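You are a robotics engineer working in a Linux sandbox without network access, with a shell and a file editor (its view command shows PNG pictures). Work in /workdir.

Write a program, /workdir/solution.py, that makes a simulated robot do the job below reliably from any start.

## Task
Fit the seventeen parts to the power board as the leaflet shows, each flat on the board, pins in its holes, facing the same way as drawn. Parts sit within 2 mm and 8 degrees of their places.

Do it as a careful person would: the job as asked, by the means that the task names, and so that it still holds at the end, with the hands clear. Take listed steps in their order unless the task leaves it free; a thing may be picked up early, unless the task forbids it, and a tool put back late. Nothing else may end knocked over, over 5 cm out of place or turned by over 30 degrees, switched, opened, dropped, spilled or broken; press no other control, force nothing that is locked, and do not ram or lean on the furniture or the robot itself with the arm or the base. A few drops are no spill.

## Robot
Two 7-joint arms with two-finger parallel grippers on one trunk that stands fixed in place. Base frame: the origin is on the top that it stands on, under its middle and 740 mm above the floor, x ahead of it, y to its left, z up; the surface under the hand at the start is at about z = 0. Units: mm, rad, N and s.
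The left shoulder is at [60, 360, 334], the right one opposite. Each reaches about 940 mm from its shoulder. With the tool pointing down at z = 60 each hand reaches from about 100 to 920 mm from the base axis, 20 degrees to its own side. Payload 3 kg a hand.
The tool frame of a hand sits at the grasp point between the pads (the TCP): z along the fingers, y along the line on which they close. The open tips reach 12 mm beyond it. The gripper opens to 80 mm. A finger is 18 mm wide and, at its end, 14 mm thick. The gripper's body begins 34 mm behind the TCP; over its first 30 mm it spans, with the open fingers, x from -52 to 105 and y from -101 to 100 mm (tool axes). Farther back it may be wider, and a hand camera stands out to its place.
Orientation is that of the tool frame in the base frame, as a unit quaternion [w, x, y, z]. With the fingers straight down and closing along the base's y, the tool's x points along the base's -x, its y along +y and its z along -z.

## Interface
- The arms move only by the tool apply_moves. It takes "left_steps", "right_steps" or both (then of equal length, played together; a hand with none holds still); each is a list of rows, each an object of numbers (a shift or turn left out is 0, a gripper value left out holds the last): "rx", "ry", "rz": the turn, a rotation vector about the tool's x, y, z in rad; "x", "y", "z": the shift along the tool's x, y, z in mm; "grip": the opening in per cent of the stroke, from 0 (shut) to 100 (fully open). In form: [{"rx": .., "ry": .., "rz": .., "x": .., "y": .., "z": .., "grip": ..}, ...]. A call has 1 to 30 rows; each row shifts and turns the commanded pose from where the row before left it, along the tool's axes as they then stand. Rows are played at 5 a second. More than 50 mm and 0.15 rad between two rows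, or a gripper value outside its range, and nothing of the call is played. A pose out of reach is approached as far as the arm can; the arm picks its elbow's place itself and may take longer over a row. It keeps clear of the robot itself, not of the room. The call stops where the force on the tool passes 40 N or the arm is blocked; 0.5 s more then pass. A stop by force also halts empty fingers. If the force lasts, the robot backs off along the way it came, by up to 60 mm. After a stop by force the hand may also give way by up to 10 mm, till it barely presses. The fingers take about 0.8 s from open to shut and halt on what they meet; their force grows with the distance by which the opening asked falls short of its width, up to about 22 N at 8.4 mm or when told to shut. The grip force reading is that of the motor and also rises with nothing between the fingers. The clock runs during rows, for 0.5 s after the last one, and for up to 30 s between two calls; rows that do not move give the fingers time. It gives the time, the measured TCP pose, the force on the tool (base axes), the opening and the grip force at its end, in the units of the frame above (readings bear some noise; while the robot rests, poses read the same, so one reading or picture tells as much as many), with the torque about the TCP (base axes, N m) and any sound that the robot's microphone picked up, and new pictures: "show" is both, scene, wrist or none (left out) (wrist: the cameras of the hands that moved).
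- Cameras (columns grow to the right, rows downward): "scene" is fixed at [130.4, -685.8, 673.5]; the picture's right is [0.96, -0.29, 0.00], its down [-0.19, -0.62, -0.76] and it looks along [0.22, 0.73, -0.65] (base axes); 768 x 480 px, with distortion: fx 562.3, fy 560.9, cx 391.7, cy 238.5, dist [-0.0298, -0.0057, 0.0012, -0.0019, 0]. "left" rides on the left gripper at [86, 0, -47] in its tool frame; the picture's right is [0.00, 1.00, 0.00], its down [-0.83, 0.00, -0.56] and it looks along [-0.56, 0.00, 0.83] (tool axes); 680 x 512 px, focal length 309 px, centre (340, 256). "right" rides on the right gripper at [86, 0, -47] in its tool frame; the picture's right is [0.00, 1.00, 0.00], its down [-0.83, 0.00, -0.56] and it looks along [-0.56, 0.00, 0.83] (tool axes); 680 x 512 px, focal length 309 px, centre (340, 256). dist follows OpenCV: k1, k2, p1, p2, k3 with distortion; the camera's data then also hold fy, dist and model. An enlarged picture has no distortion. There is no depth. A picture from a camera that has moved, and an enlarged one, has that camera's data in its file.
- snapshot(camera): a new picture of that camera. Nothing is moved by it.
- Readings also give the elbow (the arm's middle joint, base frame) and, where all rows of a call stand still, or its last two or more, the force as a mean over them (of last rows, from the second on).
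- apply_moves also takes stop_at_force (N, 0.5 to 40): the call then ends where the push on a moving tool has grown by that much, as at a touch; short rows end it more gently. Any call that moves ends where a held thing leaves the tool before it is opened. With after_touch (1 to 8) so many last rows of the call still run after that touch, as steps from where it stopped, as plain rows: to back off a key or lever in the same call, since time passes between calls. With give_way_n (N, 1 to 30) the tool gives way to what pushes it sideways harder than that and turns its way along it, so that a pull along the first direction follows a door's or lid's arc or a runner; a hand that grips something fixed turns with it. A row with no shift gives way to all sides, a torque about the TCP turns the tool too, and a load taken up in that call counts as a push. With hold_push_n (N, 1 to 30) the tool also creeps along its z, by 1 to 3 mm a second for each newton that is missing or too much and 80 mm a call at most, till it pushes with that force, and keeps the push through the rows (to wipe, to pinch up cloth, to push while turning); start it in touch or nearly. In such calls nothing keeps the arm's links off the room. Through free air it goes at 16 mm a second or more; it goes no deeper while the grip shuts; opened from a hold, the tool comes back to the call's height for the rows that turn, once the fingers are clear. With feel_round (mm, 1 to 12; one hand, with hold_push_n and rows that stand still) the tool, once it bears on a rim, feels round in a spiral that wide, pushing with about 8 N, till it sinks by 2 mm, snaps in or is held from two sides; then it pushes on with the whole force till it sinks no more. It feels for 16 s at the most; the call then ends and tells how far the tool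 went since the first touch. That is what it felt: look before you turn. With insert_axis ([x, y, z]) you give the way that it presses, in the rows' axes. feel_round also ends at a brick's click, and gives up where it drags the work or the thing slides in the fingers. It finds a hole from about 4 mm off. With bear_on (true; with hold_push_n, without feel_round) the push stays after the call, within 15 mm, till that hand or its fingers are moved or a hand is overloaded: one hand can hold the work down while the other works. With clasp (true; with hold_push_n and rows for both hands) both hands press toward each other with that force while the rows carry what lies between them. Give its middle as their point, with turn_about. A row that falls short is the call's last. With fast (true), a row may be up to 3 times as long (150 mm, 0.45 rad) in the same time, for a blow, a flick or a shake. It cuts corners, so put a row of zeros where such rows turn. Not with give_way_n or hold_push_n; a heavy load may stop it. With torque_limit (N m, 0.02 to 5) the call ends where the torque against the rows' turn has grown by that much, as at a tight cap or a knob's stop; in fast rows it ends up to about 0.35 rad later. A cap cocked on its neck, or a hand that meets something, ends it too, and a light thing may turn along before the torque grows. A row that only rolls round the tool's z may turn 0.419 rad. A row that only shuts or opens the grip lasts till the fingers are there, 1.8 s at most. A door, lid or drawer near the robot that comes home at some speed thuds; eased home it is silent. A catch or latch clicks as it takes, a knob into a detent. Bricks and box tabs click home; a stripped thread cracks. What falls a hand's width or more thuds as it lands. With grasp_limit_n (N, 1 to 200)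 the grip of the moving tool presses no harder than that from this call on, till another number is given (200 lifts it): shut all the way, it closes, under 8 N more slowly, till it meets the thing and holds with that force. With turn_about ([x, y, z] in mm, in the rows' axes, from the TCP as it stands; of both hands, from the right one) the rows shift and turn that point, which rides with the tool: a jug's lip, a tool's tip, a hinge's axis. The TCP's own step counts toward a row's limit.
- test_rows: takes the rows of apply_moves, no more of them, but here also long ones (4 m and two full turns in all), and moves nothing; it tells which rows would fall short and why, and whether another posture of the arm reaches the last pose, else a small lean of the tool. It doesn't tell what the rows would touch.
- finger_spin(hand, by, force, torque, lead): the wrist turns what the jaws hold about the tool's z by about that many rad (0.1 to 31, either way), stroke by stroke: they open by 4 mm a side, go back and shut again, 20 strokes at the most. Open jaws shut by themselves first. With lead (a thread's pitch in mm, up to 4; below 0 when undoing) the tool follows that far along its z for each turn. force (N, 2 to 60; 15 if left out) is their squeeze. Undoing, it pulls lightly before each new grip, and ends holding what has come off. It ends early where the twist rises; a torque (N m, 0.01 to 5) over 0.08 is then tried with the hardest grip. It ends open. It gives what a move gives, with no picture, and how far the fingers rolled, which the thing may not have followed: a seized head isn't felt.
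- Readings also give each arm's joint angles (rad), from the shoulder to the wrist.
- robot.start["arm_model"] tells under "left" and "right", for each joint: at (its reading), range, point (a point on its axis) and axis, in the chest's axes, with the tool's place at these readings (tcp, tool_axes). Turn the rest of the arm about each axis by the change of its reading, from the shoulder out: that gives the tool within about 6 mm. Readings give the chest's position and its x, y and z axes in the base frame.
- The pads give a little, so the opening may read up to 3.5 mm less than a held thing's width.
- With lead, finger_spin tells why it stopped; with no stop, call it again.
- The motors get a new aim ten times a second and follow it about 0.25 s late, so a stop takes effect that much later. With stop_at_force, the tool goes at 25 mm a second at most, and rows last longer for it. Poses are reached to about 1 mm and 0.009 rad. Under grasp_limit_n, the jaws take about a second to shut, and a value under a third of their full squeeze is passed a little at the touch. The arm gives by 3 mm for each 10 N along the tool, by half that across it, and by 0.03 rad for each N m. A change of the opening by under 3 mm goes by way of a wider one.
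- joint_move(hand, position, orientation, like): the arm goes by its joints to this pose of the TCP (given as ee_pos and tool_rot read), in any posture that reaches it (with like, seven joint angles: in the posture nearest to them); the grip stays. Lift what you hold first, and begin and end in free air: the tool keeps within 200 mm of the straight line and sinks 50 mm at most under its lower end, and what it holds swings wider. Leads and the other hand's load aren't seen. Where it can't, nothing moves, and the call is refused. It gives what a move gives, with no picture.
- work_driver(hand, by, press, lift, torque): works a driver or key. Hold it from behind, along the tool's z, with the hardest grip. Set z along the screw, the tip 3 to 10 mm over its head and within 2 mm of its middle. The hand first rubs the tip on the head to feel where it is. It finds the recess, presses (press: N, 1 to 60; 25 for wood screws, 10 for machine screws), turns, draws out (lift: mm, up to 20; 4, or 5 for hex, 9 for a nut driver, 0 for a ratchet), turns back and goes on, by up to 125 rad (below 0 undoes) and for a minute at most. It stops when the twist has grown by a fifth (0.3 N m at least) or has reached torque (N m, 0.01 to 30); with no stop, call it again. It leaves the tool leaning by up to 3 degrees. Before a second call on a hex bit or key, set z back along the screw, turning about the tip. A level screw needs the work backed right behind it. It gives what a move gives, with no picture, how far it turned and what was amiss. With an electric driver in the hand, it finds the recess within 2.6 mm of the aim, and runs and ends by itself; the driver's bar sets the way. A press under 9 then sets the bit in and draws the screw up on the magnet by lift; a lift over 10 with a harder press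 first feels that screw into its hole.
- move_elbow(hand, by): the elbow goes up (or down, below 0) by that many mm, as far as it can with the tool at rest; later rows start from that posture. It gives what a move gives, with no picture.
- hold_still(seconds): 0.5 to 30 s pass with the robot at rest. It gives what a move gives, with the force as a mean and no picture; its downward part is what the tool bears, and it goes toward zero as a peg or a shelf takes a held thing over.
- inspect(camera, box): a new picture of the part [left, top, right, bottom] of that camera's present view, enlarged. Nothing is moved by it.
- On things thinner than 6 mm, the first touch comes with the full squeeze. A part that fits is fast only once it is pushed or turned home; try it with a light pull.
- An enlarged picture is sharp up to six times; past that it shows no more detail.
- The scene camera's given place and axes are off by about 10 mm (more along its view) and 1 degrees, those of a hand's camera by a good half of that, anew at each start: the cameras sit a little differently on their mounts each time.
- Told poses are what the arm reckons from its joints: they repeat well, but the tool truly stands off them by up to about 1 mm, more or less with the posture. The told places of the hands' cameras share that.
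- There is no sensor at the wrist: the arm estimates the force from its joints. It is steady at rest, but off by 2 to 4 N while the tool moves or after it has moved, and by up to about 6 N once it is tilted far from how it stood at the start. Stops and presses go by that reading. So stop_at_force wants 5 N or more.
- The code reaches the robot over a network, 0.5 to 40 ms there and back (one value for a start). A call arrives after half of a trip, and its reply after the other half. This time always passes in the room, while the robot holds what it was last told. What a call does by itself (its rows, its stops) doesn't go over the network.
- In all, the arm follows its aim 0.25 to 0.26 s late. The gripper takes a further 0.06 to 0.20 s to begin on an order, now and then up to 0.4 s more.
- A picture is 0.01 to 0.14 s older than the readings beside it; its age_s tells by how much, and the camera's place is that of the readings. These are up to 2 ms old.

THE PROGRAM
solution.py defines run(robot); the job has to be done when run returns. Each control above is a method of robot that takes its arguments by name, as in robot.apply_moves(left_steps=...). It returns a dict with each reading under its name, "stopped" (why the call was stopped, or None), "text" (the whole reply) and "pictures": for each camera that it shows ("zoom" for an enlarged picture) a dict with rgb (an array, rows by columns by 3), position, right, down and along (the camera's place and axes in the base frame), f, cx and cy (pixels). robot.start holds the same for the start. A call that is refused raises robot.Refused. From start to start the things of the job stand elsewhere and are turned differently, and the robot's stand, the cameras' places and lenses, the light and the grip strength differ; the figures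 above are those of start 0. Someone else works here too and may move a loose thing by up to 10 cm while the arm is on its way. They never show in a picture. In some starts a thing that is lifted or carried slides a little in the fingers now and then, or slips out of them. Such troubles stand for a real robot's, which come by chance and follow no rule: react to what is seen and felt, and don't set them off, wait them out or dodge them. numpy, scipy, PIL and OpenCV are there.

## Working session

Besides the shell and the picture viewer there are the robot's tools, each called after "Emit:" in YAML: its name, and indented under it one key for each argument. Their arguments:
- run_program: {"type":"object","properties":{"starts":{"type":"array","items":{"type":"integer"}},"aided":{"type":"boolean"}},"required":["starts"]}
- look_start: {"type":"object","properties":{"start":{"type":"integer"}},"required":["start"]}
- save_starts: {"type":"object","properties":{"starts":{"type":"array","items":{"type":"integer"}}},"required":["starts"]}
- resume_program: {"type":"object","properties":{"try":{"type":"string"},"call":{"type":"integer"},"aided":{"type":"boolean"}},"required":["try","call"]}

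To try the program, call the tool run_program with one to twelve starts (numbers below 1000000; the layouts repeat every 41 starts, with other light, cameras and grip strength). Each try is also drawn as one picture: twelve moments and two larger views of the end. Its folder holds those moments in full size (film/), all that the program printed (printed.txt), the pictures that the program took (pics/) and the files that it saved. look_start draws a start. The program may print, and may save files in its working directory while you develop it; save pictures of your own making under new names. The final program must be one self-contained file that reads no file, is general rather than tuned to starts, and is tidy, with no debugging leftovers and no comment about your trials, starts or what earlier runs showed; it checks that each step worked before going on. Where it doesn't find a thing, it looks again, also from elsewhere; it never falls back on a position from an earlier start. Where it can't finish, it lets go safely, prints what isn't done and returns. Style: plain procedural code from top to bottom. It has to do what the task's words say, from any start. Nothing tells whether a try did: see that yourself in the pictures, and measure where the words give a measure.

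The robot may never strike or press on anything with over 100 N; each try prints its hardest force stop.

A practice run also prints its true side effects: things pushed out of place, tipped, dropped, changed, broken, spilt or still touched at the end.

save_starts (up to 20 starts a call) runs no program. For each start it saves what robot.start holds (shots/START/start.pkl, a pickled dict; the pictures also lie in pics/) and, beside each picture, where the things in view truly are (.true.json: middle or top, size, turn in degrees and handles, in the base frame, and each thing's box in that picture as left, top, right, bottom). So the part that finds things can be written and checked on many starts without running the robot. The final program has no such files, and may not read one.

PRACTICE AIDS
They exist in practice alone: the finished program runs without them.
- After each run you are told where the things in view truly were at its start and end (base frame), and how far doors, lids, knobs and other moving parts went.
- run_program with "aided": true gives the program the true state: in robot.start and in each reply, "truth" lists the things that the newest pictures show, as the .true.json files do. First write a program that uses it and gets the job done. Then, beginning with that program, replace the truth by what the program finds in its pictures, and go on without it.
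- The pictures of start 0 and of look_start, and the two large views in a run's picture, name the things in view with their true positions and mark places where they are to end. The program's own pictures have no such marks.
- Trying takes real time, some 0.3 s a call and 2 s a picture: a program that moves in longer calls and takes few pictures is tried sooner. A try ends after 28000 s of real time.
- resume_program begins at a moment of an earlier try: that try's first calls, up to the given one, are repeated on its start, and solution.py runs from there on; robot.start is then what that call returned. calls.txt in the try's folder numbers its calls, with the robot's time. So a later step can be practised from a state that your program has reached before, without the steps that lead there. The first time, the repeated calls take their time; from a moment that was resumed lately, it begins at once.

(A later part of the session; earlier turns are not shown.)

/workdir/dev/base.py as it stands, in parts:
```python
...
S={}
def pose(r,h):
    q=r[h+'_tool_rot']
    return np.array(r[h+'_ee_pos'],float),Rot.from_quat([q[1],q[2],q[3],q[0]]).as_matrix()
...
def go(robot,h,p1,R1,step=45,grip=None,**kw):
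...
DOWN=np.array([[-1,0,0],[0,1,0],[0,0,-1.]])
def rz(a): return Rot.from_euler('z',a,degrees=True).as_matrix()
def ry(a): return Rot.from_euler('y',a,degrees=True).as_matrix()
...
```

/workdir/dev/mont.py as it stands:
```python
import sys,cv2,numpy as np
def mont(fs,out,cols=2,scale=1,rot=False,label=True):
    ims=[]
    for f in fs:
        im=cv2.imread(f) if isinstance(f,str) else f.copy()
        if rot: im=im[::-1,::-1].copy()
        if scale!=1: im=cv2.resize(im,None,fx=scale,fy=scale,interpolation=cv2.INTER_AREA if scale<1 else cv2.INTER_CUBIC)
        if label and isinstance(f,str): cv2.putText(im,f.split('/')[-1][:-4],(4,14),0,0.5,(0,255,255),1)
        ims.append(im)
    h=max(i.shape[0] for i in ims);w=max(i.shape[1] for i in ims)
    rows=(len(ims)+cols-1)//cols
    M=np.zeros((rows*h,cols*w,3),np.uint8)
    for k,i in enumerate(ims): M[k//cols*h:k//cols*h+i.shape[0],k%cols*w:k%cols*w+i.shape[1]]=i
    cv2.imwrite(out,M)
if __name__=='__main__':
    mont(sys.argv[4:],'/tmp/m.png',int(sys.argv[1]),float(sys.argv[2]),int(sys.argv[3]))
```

View /tmp/m1.png

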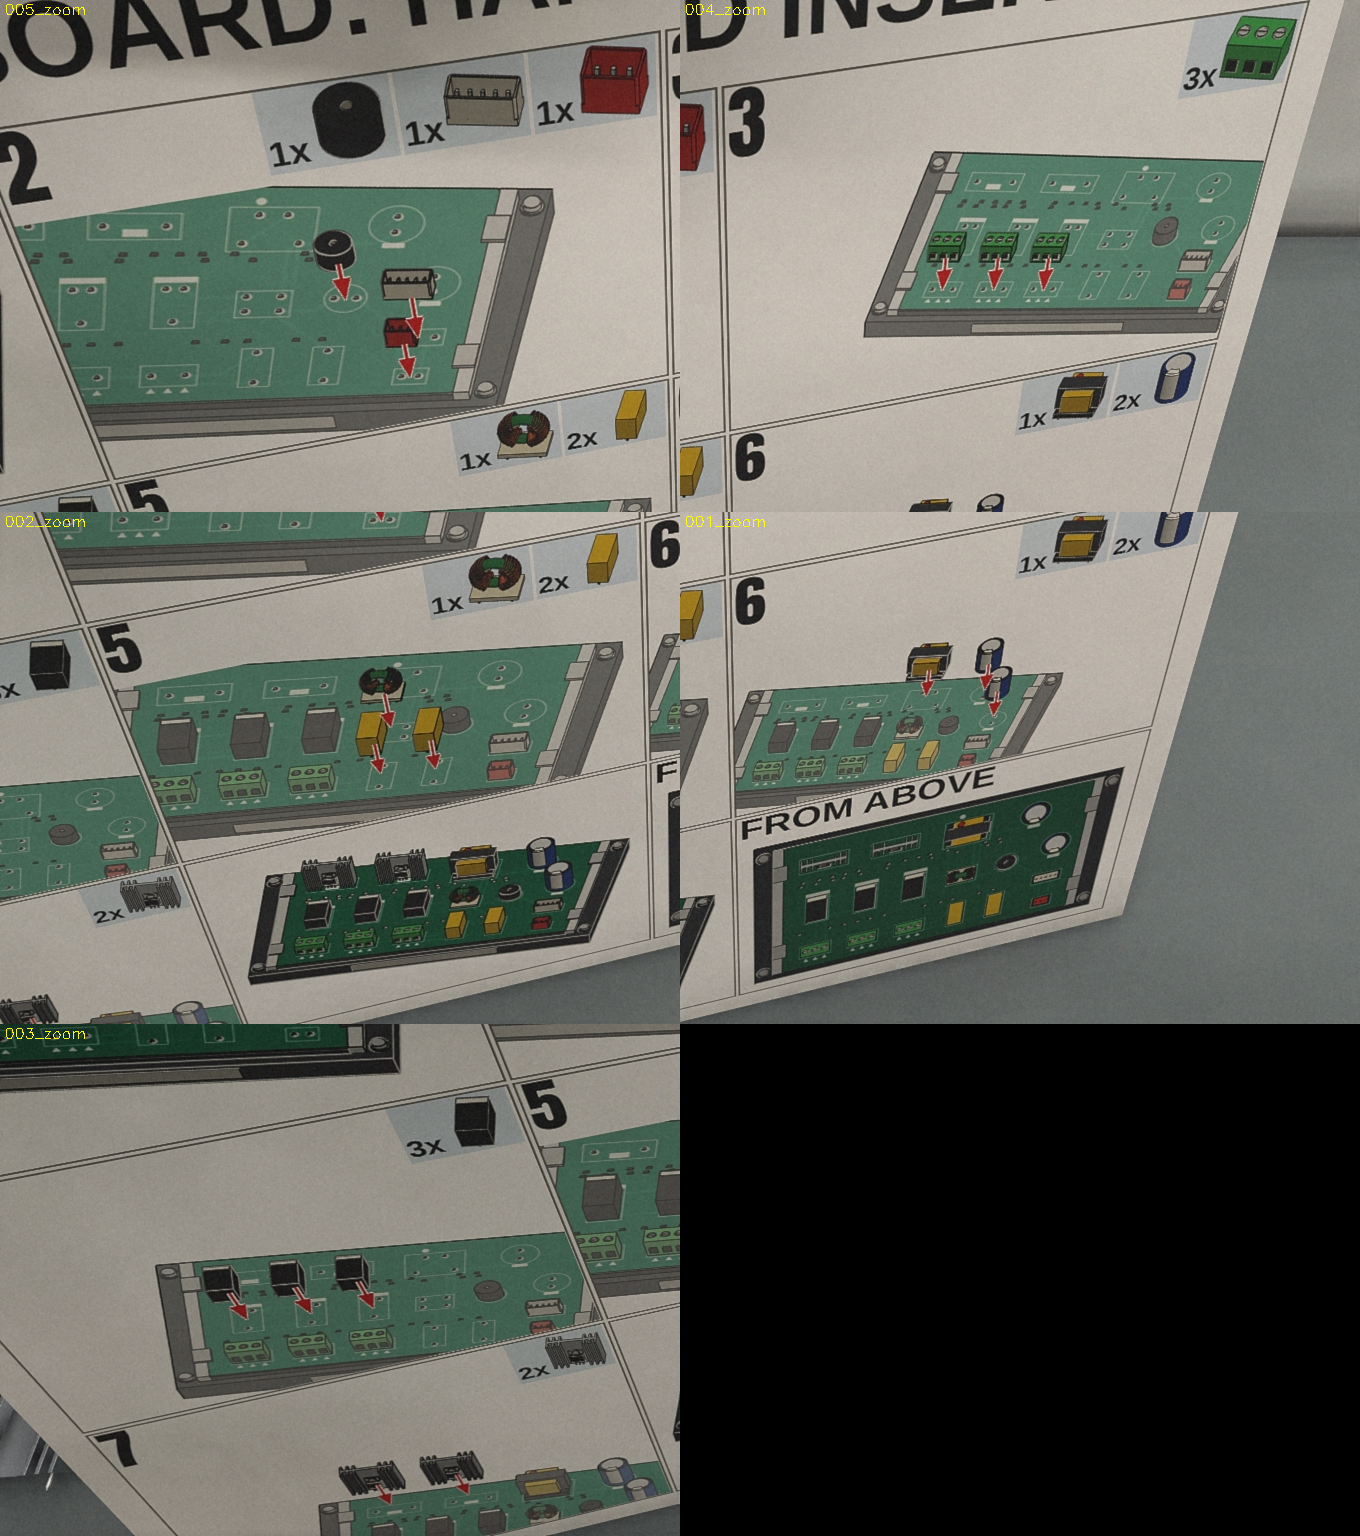

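View /tmp/m.png

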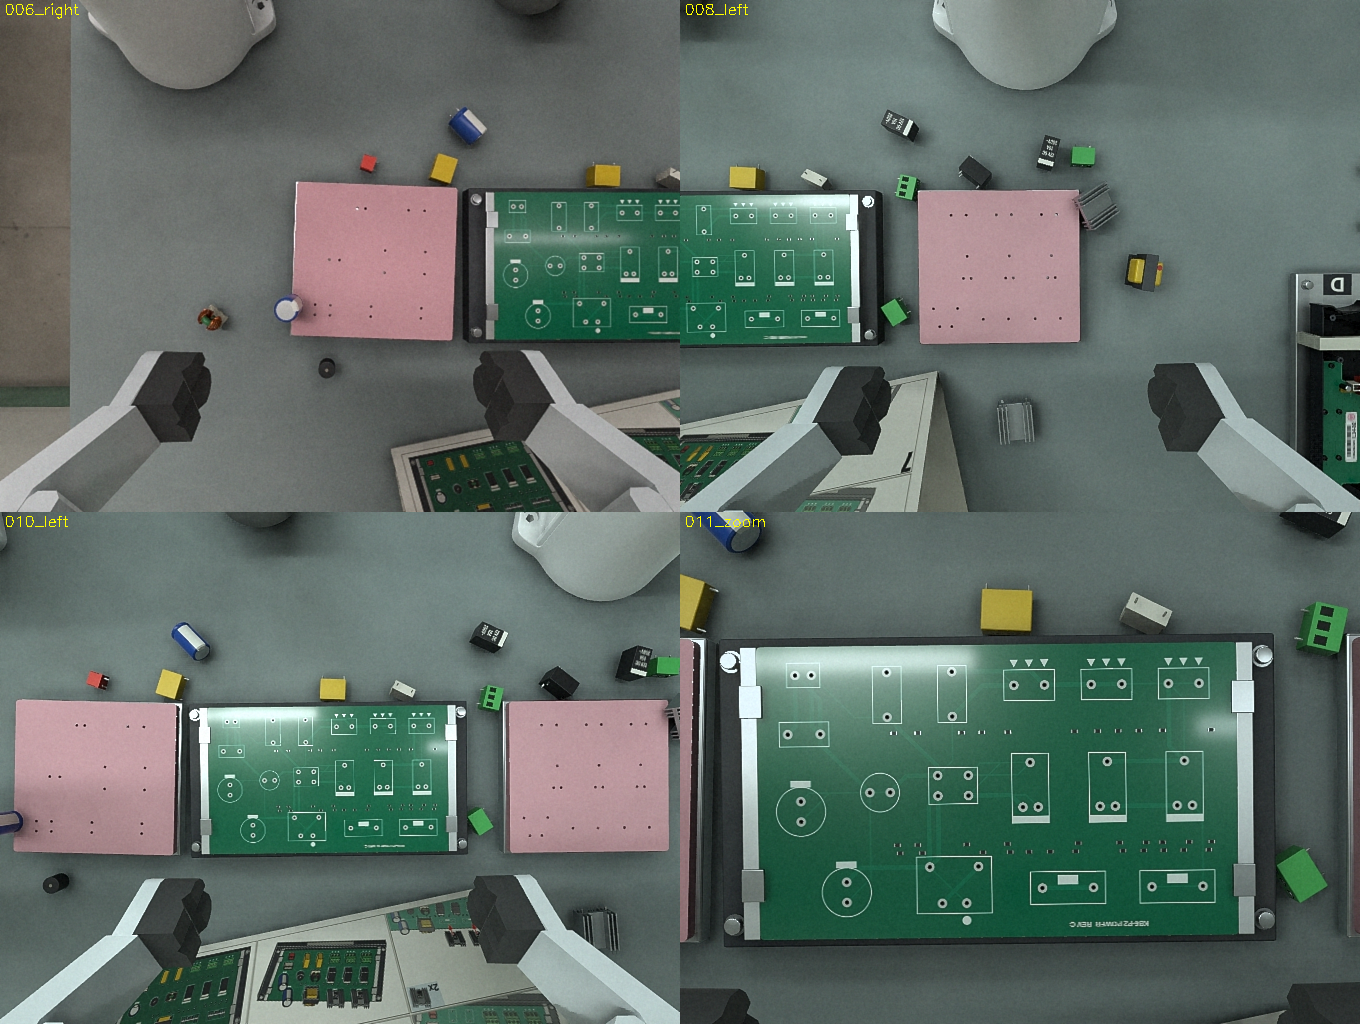

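```bash
cd /workdir && cat >> dev/base.py <<'E'
def proj(c,P):
    d=np.atleast_2d(P)-np.array(c['position'])
    z=d@np.array(c['along'])
    return np.stack([c['cx']+c['f']*(d@np.array(c['right']))/z,c['cy']+c['f']*(d@np.array(c['down']))/z],1),z
def told(h):
    p,R=pose(S['r'],h)
    return dict(position=p+R@[86,0,-47],right=R[:,1],down=R@[-.8275,0,-.5615],along=R@[-.5615,0,.8275],f=308.7,cx=340,cy=256)
def zoom(robot,h,P,size):
    (uv,),(z,)=proj(told(h),P)
    w=max(680/6,308.7*size/z*680/512)/2; hh=w*512/680
    u=np.clip(uv[0],w,680-w);v=np.clip(uv[1],hh,512-hh)
    r=robot.inspect(camera=h,box=[float(u-w),float(v-hh),float(u+w),float(v+hh)])
    return r['pictures']['zoom']
LOG=[]
def keep(tag,h,c):
    c=dict(c); n=len(LOG)
    cv2.imwrite(f'v{n:03d}_{tag}.png',c.pop('rgb')[:,:,::-1])
    LOG.append(dict(tag=tag,hand=h,cam=c,file=f'v{n:03d}_{tag}.png',r={k:v for k,v in S['r'].items() if k not in('pictures','text')}))
    pickle.dump(LOG,open('log.pkl','wb'))
def lookat(P,dist,yaw,tilt):
    R=rz(yaw)@DOWN@ry(tilt)
    c=np.array(P,float)-dist*(R@[-.5615,0,.8275])
    return c-R@np.array([86,0,-47.]),R
E
cat dev/base.py > solution.py; cat >> solution.py <<'E'
def run(robot):
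    S['r']=robot.start
    t0=time.time()
    go(robot,'right',[380,-250,330],DOWN)
    go(robot,'left',[380,100,280],DOWN)
    go(robot,'right',*lookat([380,100,310],300,90,-56))
    S['r']=robot.hold_still(seconds=1)
    keep('grip','right',robot.snapshot(camera='right')['pictures']['right'])
    keep('grip','right',zoom(robot,'right',[360,100,340],200))
    keep('grip','right',zoom(robot,'right',[380,60,295],70))
    go(robot,'left',[380,100,280],rz(90)@DOWN,grip=30)
    S['r']=robot.hold_still(seconds=1)
    keep('grip','right',zoom(robot,'right',[380,100,340],200))
    keep('grip','right',zoom(robot,'right',[380,100,295],70))
    keep('grip','left',robot.snapshot(camera='left')['pictures']['left'])
    go(robot,'left',[380,100,280],rz(0)@DOWN,grip=30)
    go(robot,'left',[380,100,280],rz(-90)@DOWN,grip=0)
    S['r']=robot.hold_still(seconds=1)
    keep('grip','right',zoom(robot,'right',[380,100,340],200))
    keep('grip','right',zoom(robot,'right',[380,100,295],70))
    keep('grip','right',robot.snapshot(camera='right')['pictures']['right'])
    keep('grip','left',robot.snapshot(camera='left')['pictures']['left'])
    print(S['r']['text'])
    print(time.time()-t0)
    t0=time.time()
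    a=np.random.rand(1000,1000); a@a; print(time.time()-t0)
    import os; print(os.getcwd(),os.cpu_count())
E
```

```text
(no output)
```

Emit:
run_program:
  starts: [0]

```text
start 0: the program ran to its end; ended at 23 s after 19 calls; force stops 0; side effects: none; picture: runs/004_start0/film.png
truly, at the start (base frame, mm): heat sink middle [253.0, 431.0, 16.0], turned 28.0 degrees; heat sink middle [474.0, 347.0, 7.0], turned 95.0 degrees; transformer middle [321.0, 476.0, 18.0], turned -9.0 degrees; striped relay middle [221.0, 307.0, 10.0], turned -38.0 degrees; striped relay middle [201.0, 382.0, 11.0], turned -106.0 degrees; striped relay middle [173.0, 234.0, 11.0], turned -25.0 degrees; terminal block middle [359.0, 227.0, 7.0], turned 32.0 degrees; terminal block middle [201.0, 418.0, 7.0], turned 86.0 degrees; terminal block middle [233.0, 236.0, 7.0], turned -13.0 degrees; can capacitor middle [171.0, -71.0, 11.0], turned -46.0 degrees; can capacitor middle [353.0, -247.0, 32.0], turned -155.0 degrees; ring choke middle [368.0, -327.0, 15.0], turned 51.0 degrees; film capacitor middle [217.0, -90.0, 6.0], turned 90.0 degrees; film capacitor middle [221.0, 75.0, 6.0], turned 116.0 degrees; round buzzer middle [419.0, -212.0, 8.0], turned -76.0 degrees; wide white socket middle [225.0, 147.0, 10.0], turned 64.0 degrees
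truly, at the end (base frame, mm): heat sink middle [253.0, 431.0, 16.0], turned 28.0 degrees; heat sink middle [474.0, 347.0, 7.0], turned 95.0 degrees; transformer middle [321.0, 476.0, 18.0], turned -9.0 degrees; striped relay middle [221.0, 307.0, 10.0], turned -38.0 degrees; striped relay middle [201.0, 382.0, 11.0], turned -106.0 degrees; striped relay middle [173.0, 234.0, 11.0], turned -25.0 degrees; terminal block middle [359.0, 227.0, 7.0], turned 32.0 degrees; terminal block middle [201.0, 418.0, 7.0], turned 86.0 degrees; terminal block middle [233.0, 236.0, 7.0], turned -13.0 degrees; can capacitor middle [171.0, -71.0, 11.0], turned -46.0 degrees; film capacitor middle [217.0, -90.0, 6.0], turned 90.0 degrees; film capacitor middle [221.0, 75.0, 6.0], turned 116.0 degrees; round buzzer middle [419.0, -212.0, 8.0], turned -76.0 degrees; wide white socket middle [225.0, 147.0, 10.0], turned 64.0 degrees; small red socket middle [210.0, -168.0, 5.0], turned -19.0 degrees; leaflet middle [558.0, 78.0, 133.0], turned -79.0 degrees
go right [ 380 -250  330] err [ 0.   0.4 -0.2] [0. 0. 0.] 2.9 [0.1, 0.4, 0.1]
go left [380 100 280] err [-0.9 -0.2  0.6] [-0.004  0.002 -0.002] 5.2 [-2.1, -0.8, 1.9]
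go right [ 380.  -112.9  354.2] err [-1.   -0.45  0.02] [-0.0012 -0.0018  0.0007] 9.1 [-1.4, -0.5, 1.4]
go left [380 100 280] err [-0.1 -0.4 -0.3] [ 0.0042  0.0014 -0.0014] 13.5 [-3.1, -0.2, -0.9]
go left [380 100 280] err [-0.6 -0.3 -0.6] [0.002 0.006 0.002] 18.0 [-2.2, -1.0, 0.1]
go left [380 100 280] err [0.6 0.3 0.9] [-0.      0.0028  0.    ] 20.9 [-0.6, -1.4, -0.3]
clock: 22.4
left_ee_pos: [380.6, 100.3, 280.7]
left_tool_rot: [-0.002, 0.706, 0.708, 0.001]
left_contact_force: [-1.2, -1.3, -0.2]
left_mean force: [-1.11, -1.33, -0.16]
left_moment: [0.09, 0.02, 0.18]
left_grip_width: 0.0
left_grip_force: 17.3
left_joint angles: [0.288, -0.368, 0.389, 2.573, 0.169, 0.922, -1.018]
left_elbow: [10.1, 341.9, 656.0]
right_ee_pos: [379.1, -113.4, 354.3]
right_tool_rot: [0.332, -0.624, 0.624, 0.333]
right_contact_force: [-3.1, 0.0, 1.8]
right_mean force: [-3.22, -0.03, 1.69]
right_moment: [-0.16, 0.07, -0.43]
right_grip_width: 80.0
right_grip_force: 0.2
right_joint angles: [1.381, -1.04, -1.004, 2.869, 0.063, 0.443, -1.162]
right_elbow: [80.9, -619.1, 532.1]
chest position: [-0.0, 0.1, 333.9]
chest axes: [[1.0, 0.0, 0.0], [0.0, 1.0, 0.0], [0.0, 0.0, 1.0]]
28.977192401885986
0.04345822334289551
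/workdir/runs/004_start0 2
```

```bash
cd /workdir; ls runs/004*; python3 dev/mont.py 3 0.9 0 runs/004*/v00[0-8]*.png
```

```text
calls.txt
film
film.png
log.pkl
pics
printed.txt
solution.py
v000_grip.png
v001_grip.png
v002_grip.png
v003_grip.png
v004_grip.png
v005_grip.png
v006_grip.png
v007_grip.png
v008_grip.png
v009_grip.png
```

View /tmp/m.png

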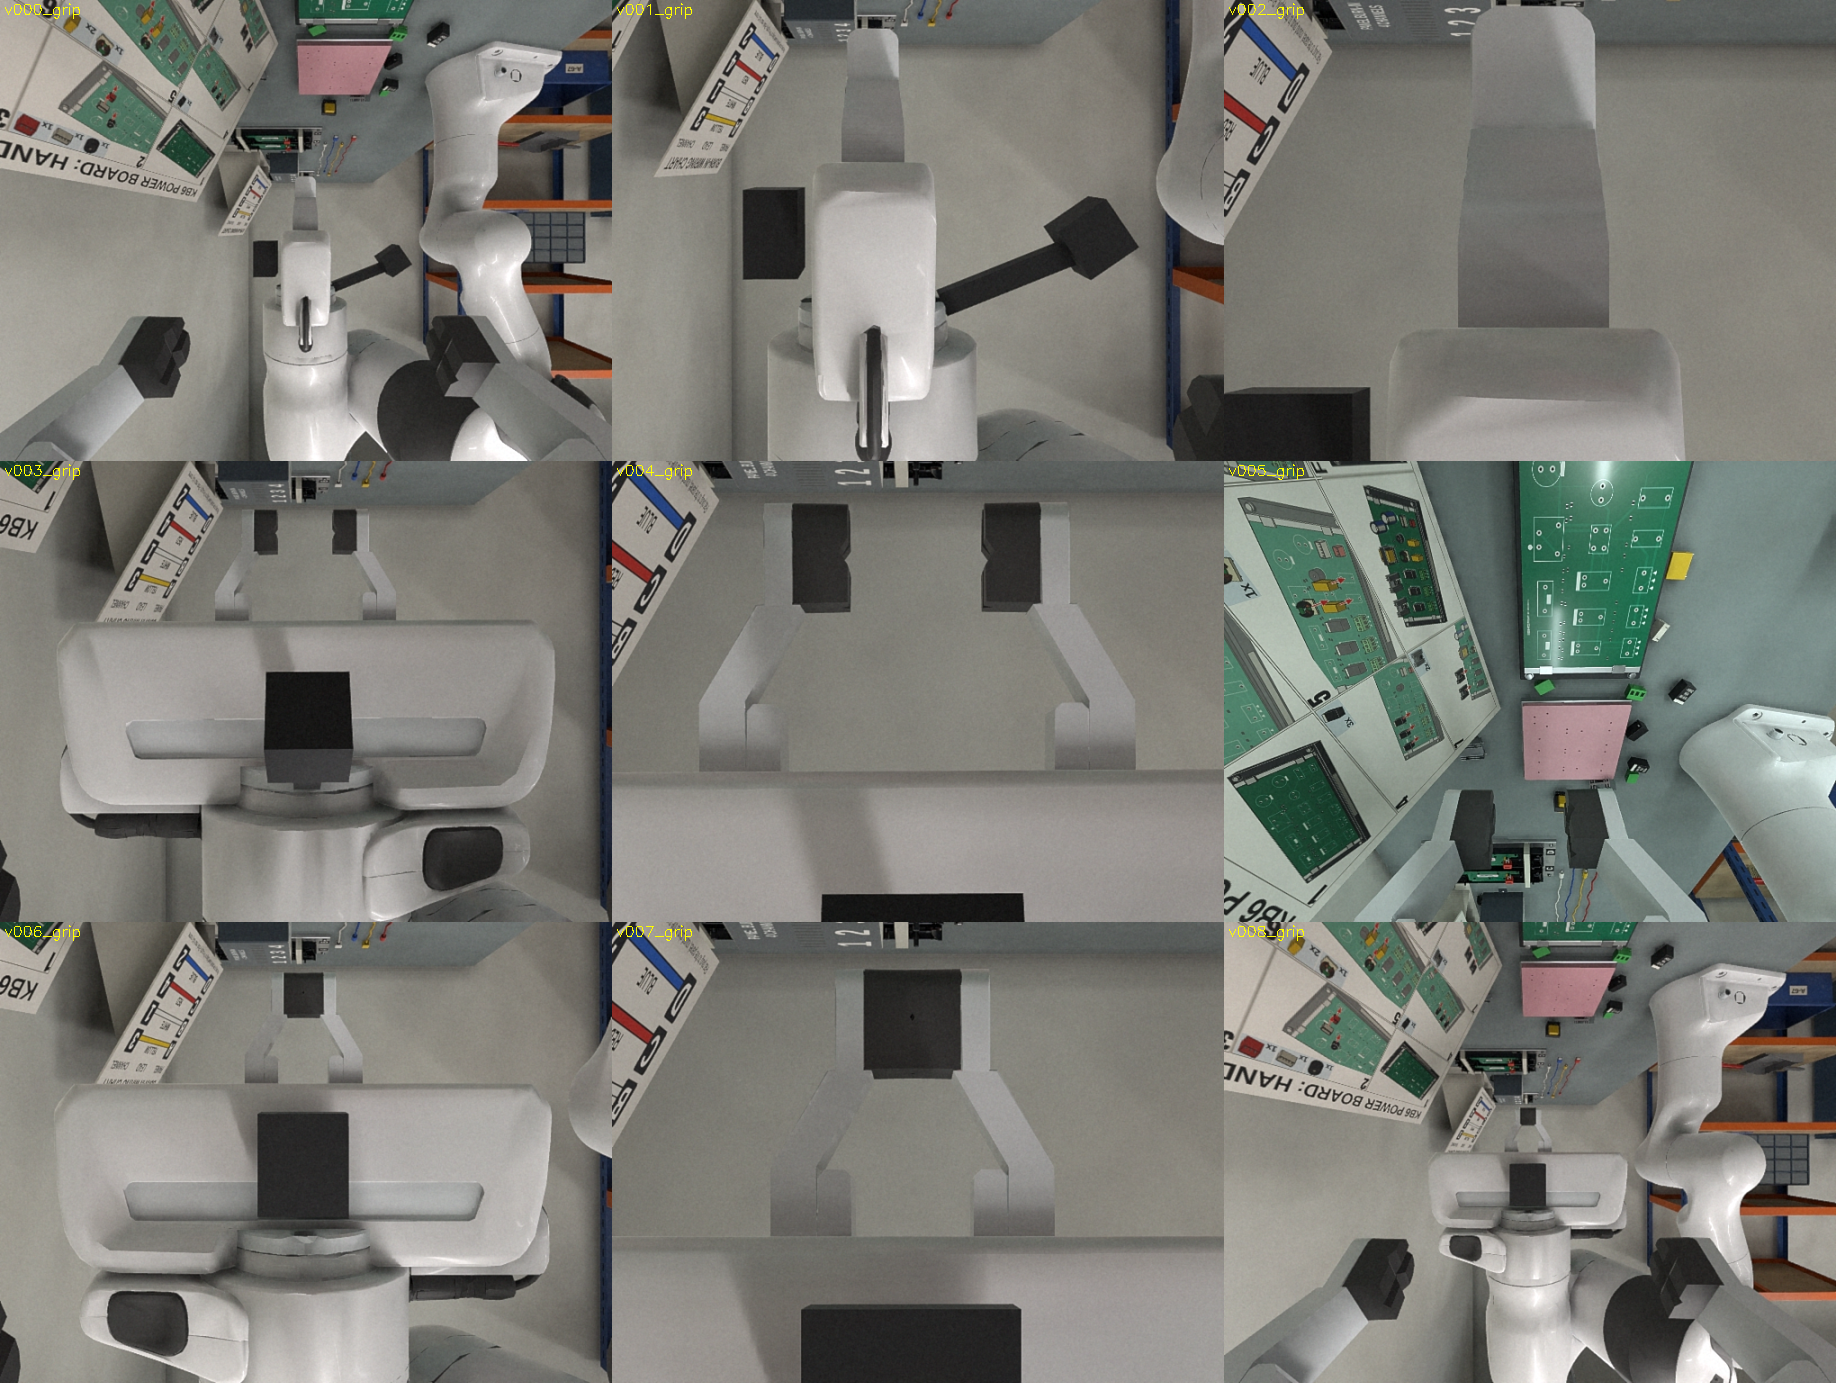

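```bash
cd /workdir && cat dev/base.py > solution.py; cat >> solution.py <<'E'
def snap(robot,h,tag):
    keep(tag,h,robot.snapshot(camera=h)['pictures'][h])
def at(robot,h,P,d,yaw,tilt):
    go(robot,h,*lookat(P,d,yaw,tilt))
    S['r']=robot.hold_still(seconds=0.7)
def run(robot):
    S['r']=robot.start
    t0=time.time()
    B=np.array([312,70,20.])
    go(robot,'right',[350,-400,330],DOWN)
    for h,sg in (('left',1),('right',-1)):
        for d,yaw,tilt in ((200,0,34),(200,60,5),(200,-60,5),(170,0,-5),(200,-120*sg,15)):
            at(robot,h,B,d,yaw,tilt); snap(robot,h,'board')
            if tilt==34 and h=='left':
                for dy in (-85,0,85):
                    for dx in (-38,38):
                        keep('boardz',h,zoom(robot,h,B+[dx,dy,0],85))
        if h=='left':
            parts=dict(hs1=[253,431,16],tr=[321,476,18],rl1=[221,307,10],rl2=[201,382,11],tb2=[201,418,7],tb3=[233,236,7],ws=[225,147,10],fc=[221,75,6])
            groups=[([260,440,10],['hs1','tr','rl2','tb2']),([225,230,10],['rl1','tb3','ws'])]
        else:
            parts=dict(can1=[171,-71,11],can2=[353,-247,32],ch=[368,-327,15],fc=[217,-90,6],bz=[419,-212,8],rs=[210,-168,5])
            groups=[([370,-270,10],['can2','ch','bz']),([215,-120,10],['can1','fc','rs'])]
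        for C,names in groups:
            for d,yaw,tilt in ((190,0,34),(190,0,-10),(190,-100,-10),(190,0,34),(190,100,-10)):
                if C[1]==-120 and yaw==0 and tilt<0: tilt=10
                if C[1]==440 and yaw==0 and tilt<0: tilt=10
                if C[1]==230 and yaw==0 and tilt<0: tilt=10
                at(robot,h,C,d,yaw,tilt)
                if tilt==34 and S.get('last')==C: continue
                S['last']=C
                for n in names: keep(n,h,zoom(robot,h,parts[n],55))
        go(robot,h,[350,400*sg,330],DOWN)
    print(time.time()-t0)
E
```

```text
(no output)
```

Emit:
run_program:
  starts: [0]
  aided: true

```text
start 0: the program ran to its end; ended at 126 s after 131 calls; force stops 0; side effects: none; picture: runs/005_start0/film.png
truly, at the start (base frame, mm): heat sink middle [253.0, 431.0, 16.0], turned 28.0 degrees; heat sink middle [474.0, 347.0, 7.0], turned 95.0 degrees; transformer middle [321.0, 476.0, 18.0], turned -9.0 degrees; striped relay middle [221.0, 307.0, 10.0], turned -38.0 degrees; striped relay middle [201.0, 382.0, 11.0], turned -106.0 degrees; striped relay middle [173.0, 234.0, 11.0], turned -25.0 degrees; terminal block middle [359.0, 227.0, 7.0], turned 32.0 degrees; terminal block middle [201.0, 418.0, 7.0], turned 86.0 degrees; terminal block middle [233.0, 236.0, 7.0], turned -13.0 degrees; can capacitor middle [171.0, -71.0, 11.0], turned -46.0 degrees; can capacitor middle [353.0, -247.0, 32.0], turned -155.0 degrees; ring choke middle [368.0, -327.0, 15.0], turned 51.0 degrees; film capacitor middle [217.0, -90.0, 6.0], turned 90.0 degrees; film capacitor middle [221.0, 75.0, 6.0], turned 116.0 degrees; round buzzer middle [419.0, -212.0, 8.0], turned -76.0 degrees; wide white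 socket middle [225.0, 147.0, 10.0], turned 64.0 degrees
truly, at the end (base frame, mm): heat sink middle [253.0, 431.0, 16.0], turned 28.0 degrees; heat sink middle [474.0, 347.0, 7.0], turned 95.0 degrees; transformer middle [321.0, 476.0, 18.0], turned -9.0 degrees; striped relay middle [221.0, 307.0, 10.0], turned -38.0 degrees; striped relay middle [201.0, 382.0, 11.0], turned -106.0 degrees; striped relay middle [173.0, 234.0, 11.0], turned -25.0 degrees; terminal block middle [233.0, 236.0, 7.0], turned -13.0 degrees; can capacitor middle [171.0, -71.0, 11.0], turned -46.0 degrees; can capacitor middle [353.0, -247.0, 32.0], turned -155.0 degrees; ring choke middle [368.0, -327.0, 15.0], turned 51.0 degrees; film capacitor middle [217.0, -90.0, 6.0], turned 90.0 degrees; film capacitor middle [221.0, 75.0, 6.0], turned 116.0 degrees; round buzzer middle [419.0, -212.0, 8.0], turned -76.0 degrees; wide white socket middle [225.0, 147.0, 10.0], turned 64.0 degrees; small red socket middle [210.0, -168.0, 5.0], turned -19.0 degrees; pink kitting pad middle [310.0, -164.0, 9.0], turned -92.0 degrees
.5584] 35.0 [-1.8, -0.7, -1.1]
go left [304.5 440.  112.9] err [-0.09 -0.1   0.35] [-0.0019  0.0077 -0.0006] 37.7 [-1.3, -2.4, 0.1]
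go left [266.9 401.1 115. ] err [14.54 14.41 -0.46] [-0.1406  0.2141  0.669 ] 41.2 [-1.3, -1.1, 0.1]
go left [269.5 230.  112.9] err [-0.39 -0.4  -0.35] [-0.005  -0.003   0.0027] 45.1 [-0.2, -1.8, -1.5]
go left [223.8 230.  122.1] err [ 7.73  0.   -0.54] [-0.002   0.058  -0.0002] 47.9 [-0.3, 0.4, 0.4]
go left [231.9 268.9 115. ] err [  0.84 -38.41   6.34] [ 0.0561  0.2978 -1.6858] 49.9 [-0.7, -0.8, -0.1]
go left [269.5 230.  112.9] err [-29.19   0.7    6.55] [-0.0132 -0.2962  0.0568] 51.9 [-1.7, 0.6, -0.1]
go left [231.9 191.1 115. ] err [ 6.34 19.51  2.44] [-0.066   0.1859  0.9682] 55.0 [-1.3, 0.6, 1.0]
go left [350 400 330] err [-1.  -0.1  1.1] [ 0.002 -0.004  0.   ] 58.2 [-1.2, -0.8, 0.4]
go right [356.5  70.  132.9] err [-0.16 -1.4  -0.15] [ 0.0019 -0.0011  0.0006] 61.9 [1.1, -0.1, 1.3]
go right [304.1  56.3 140.3] err [-0.16 -0.25 -0.54] [-0.0033 -0.0014 -0.0012] 66.1 [-0.3, 0.0, 0.7]
go right [304.1  83.7 140.3] err [ 0.04 -0.05 -0.04] [ 0.0021 -0.0032  0.0056] 70.9 [0.0, -0.7, 0.8]
go right [294.4  70.  112.5] err [-0.12 -0.1  -0.09] [-0.004  -0.0028  0.0002] 74.2 [0.1, 0.7, -0.2]
go right [309.4  74.6 141.3] err [ 0.33 -0.16  0.43] [ 0.0017 -0.0031 -0.0042] 79.3 [-0.7, 0.1, -1.3]
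go right [ 414.5 -270.   112.9] err [-0.29  1.1   1.75] [ 0.0052 -0.0005  0.0037] 85.0 [1.0, 0.5, 1.7]
go right [ 330.5 -270.   115. ] err [ 0.41 -1.5  -0.46] [0.     0.0003 0.    ] 89.5 [-0.4, 0.0, -0.3]
go right [ 376.9 -231.1  115. ] err [-0.26 -0.21  0.44] [-0.003   0.0015  0.0091] 93.8 [-0.2, -0.8, 0.9]
go right [ 414.5 -270.   112.9] err [ 0.21  0.4  -0.05] [0.0019 0.0014 0.0006] 98.4 [-0.2, -0.8, 1.7]
go right [ 376.9 -308.9  115. ] err [-0.06 -0.19  0.44] [-0.0011  0.0025 -0.0059] 102.9 [0.4, 0.3, 0.5]
go right [ 259.5 -120.   112.9] err [ 0.21  0.   -0.85] [ 0.0032 -0.0005  0.0031] 107.7 [0.9, 0.6, 1.5]
go right [ 213.8 -120.   122.1] err [ 0.33  0.2  -0.14] [-0.0085 -0.0023  0.0053] 110.1 [0.1, 0.5, 0.3]
go right [221.9 -81.1 115. ] err [-0.46 -0.41  0.74] [-0.0055 -0.0027  0.0008] 114.5 [-0.8, -0.5, -0.1]
go right [ 259.5 -120.   112.9] err [ 0.01  0.6  -0.55] [-0.0076  0.0052 -0.0023] 119.1 [-0.7, -0.4, 1.8]
go right [ 221.9 -158.9  115. ] err [ 4.84  5.01 -0.46] [-0.042   0.0652  0.1772] 123.8 [-0.3, -0.5, 0.4]
go right [ 350 -400  330] err [-120.3  243.1 -212.3] [-0.133  -0.0288 -1.5474] 125.7 [-2.3, 0.7, 0.1]
181.13628888130188
```

```bash
cd /workdir; ls runs/005* | tr '\n' ' '
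```

```text
calls.txt film film.png log.pkl pics printed.txt solution.py v000_board.png v001_boardz.png v002_boardz.png v003_boardz.png v004_boardz.png v005_boardz.png v006_boardz.png v007_board.png v008_board.png v009_board.png v010_board.png v011_hs1.png v012_tr.png v013_rl2.png v014_tb2.png v015_hs1.png v016_tr.png v017_rl2.png v018_tb2.png v019_hs1.png v020_tr.png v021_rl2.png v022_tb2.png v023_hs1.png v024_tr.png v025_rl2.png v026_tb2.png v027_rl1.png v028_tb3.png v029_ws.png v030_rl1.png v031_tb3.png v032_ws.png v033_rl1.png v034_tb3.png v035_ws.png v036_rl1.png v037_tb3.png v038_ws.png v039_board.png v040_board.png v041_board.png v042_board.png v043_board.png v044_can2.png v045_ch.png v046_bz.png v047_can2.png v048_ch.png v049_bz.png v050_can2.png v051_ch.png v052_bz.png v053_can2.png v054_ch.png v055_bz.png v056_can1.png v057_fc.png v058_rs.png v059_can1.png v060_fc.png v061_rs.png v062_can1.png v063_fc.png v064_rs.png v065_can1.png v066_fc.png v067_rs.png 
```

```bash
cd /workdir && python3 dev/mont.py 3 0.9 0 runs/005*/v00[135]_boardz.png runs/005*/v00[246]_boardz.png; cp /tmp/m.png /tmp/m1.png; python3 dev/mont.py 4 0.7 0 runs/005*/v*_{can2,ch,bz,can1}.png;  cp /tmp/m.png /tmp/m2.png; python3 dev/mont.py 4 0.7 0 runs/005*/v*_{hs1,tr,rl2,tb3}.png; head -12 runs/005*/printed.txt;  python3 -c "
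import pickle
L=pickle.load(open('runs/005_start0/log.pkl','rb'))
for i in (15,19,23,30,33,36,62,65): print(i,{k:v for k,v in L[i]['r'].items() if 'joint' in k and L[i]['hand'] in k})
"
```

```text
go right [ 350 -400  330] err [ 0.1 -0.1 -0.1] [0. 0. 0.] 3.7 [-0.5, 0.9, -0.4]
go left [356.5  70.  132.9] err [-1.46 -0.5  -0.25] [-0.0044 -0.0005  0.0007] 6.5 [-2.1, -1.8, -1.0]
go left [304.1  56.3 140.3] err [0.44 0.05 0.56] [ 0.0036  0.0026 -0.0009] 10.2 [-1.9, -2.0, 0.9]
go left [304.1  83.7 140.3] err [0.24 0.15 0.16] [0.0009 0.0068 0.0065] 14.9 [-1.3, -1.3, 0.4]
go left [294.4  70.  112.5] err [-0.52  0.2  -0.79] [ 0.0037 -0.0028 -0.0062] 18.3 [-1.7, 0.1, 0.9]
go left [309.4  65.4 141.3] err [ 0.83 -0.54  0.63] [0.0015 0.0033 0.0046] 23.2 [-2.8, -0.8, 0.2]
go left [304.5 440.  112.9] err [-0.69  0.9  -0.15] [ 0.0063  0.0033 -0.0002] 28.3 [-0.7, -2.2, -1.2]
go left [258.8 440.  122.1] err [ 4.83  0.8  -1.34] [-0.008   0.0419 -0.0007] 32.8 [-2.1, 0.2, 0.3]
go left [266.9 478.9 115. ] err [ -1.96 -34.01   7.04] [ 0.0308  0.2539 -1.5584] 35.0 [-1.8, -0.7, -1.1]
go left [304.5 440.  112.9] err [-0.09 -0.1   0.35] [-0.0019  0.0077 -0.0006] 37.7 [-1.3, -2.4, 0.1]
go left [266.9 401.1 115. ] err [14.54 14.41 -0.46] [-0.1406  0.2141  0.669 ] 41.2 [-1.3, -1.1, 0.1]
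go left [269.5 230.  112.9] err [-0.39 -0.4  -0.35] [-0.005  -0.003   0.0027] 45.1 [-0.2, -1.8, -1.5]
15 {'left_joint angles': [-1.295, -1.464, 1.56, 3.035, 1.353, 1.543, -1.173]}
19 {'left_joint angles': [-1.304, -1.721, 1.627, 3.035, 1.468, 1.777, -1.419]}
23 {'left_joint angles': [-1.253, -1.438, 1.573, 3.0, 1.382, 1.545, -0.003]}
30 {'left_joint angles': [-0.45, -1.723, 1.574, 3.032, 1.504, 1.944, -0.361]}
33 {'left_joint angles': [-0.449, -1.719, 1.574, 3.032, 1.503, 1.934, -0.428]}
36 {'left_joint angles': [-0.346, -1.707, 1.607, 3.032, 1.567, 1.838, 0.539]}
62 {'right_joint angles': [-0.255, -1.077, 1.587, 2.756, 1.204, 1.173, 1.995]}
65 {'right_joint angles': [-0.178, -1.222, 1.508, 3.032, 1.571, 1.306, -1.663]}
```

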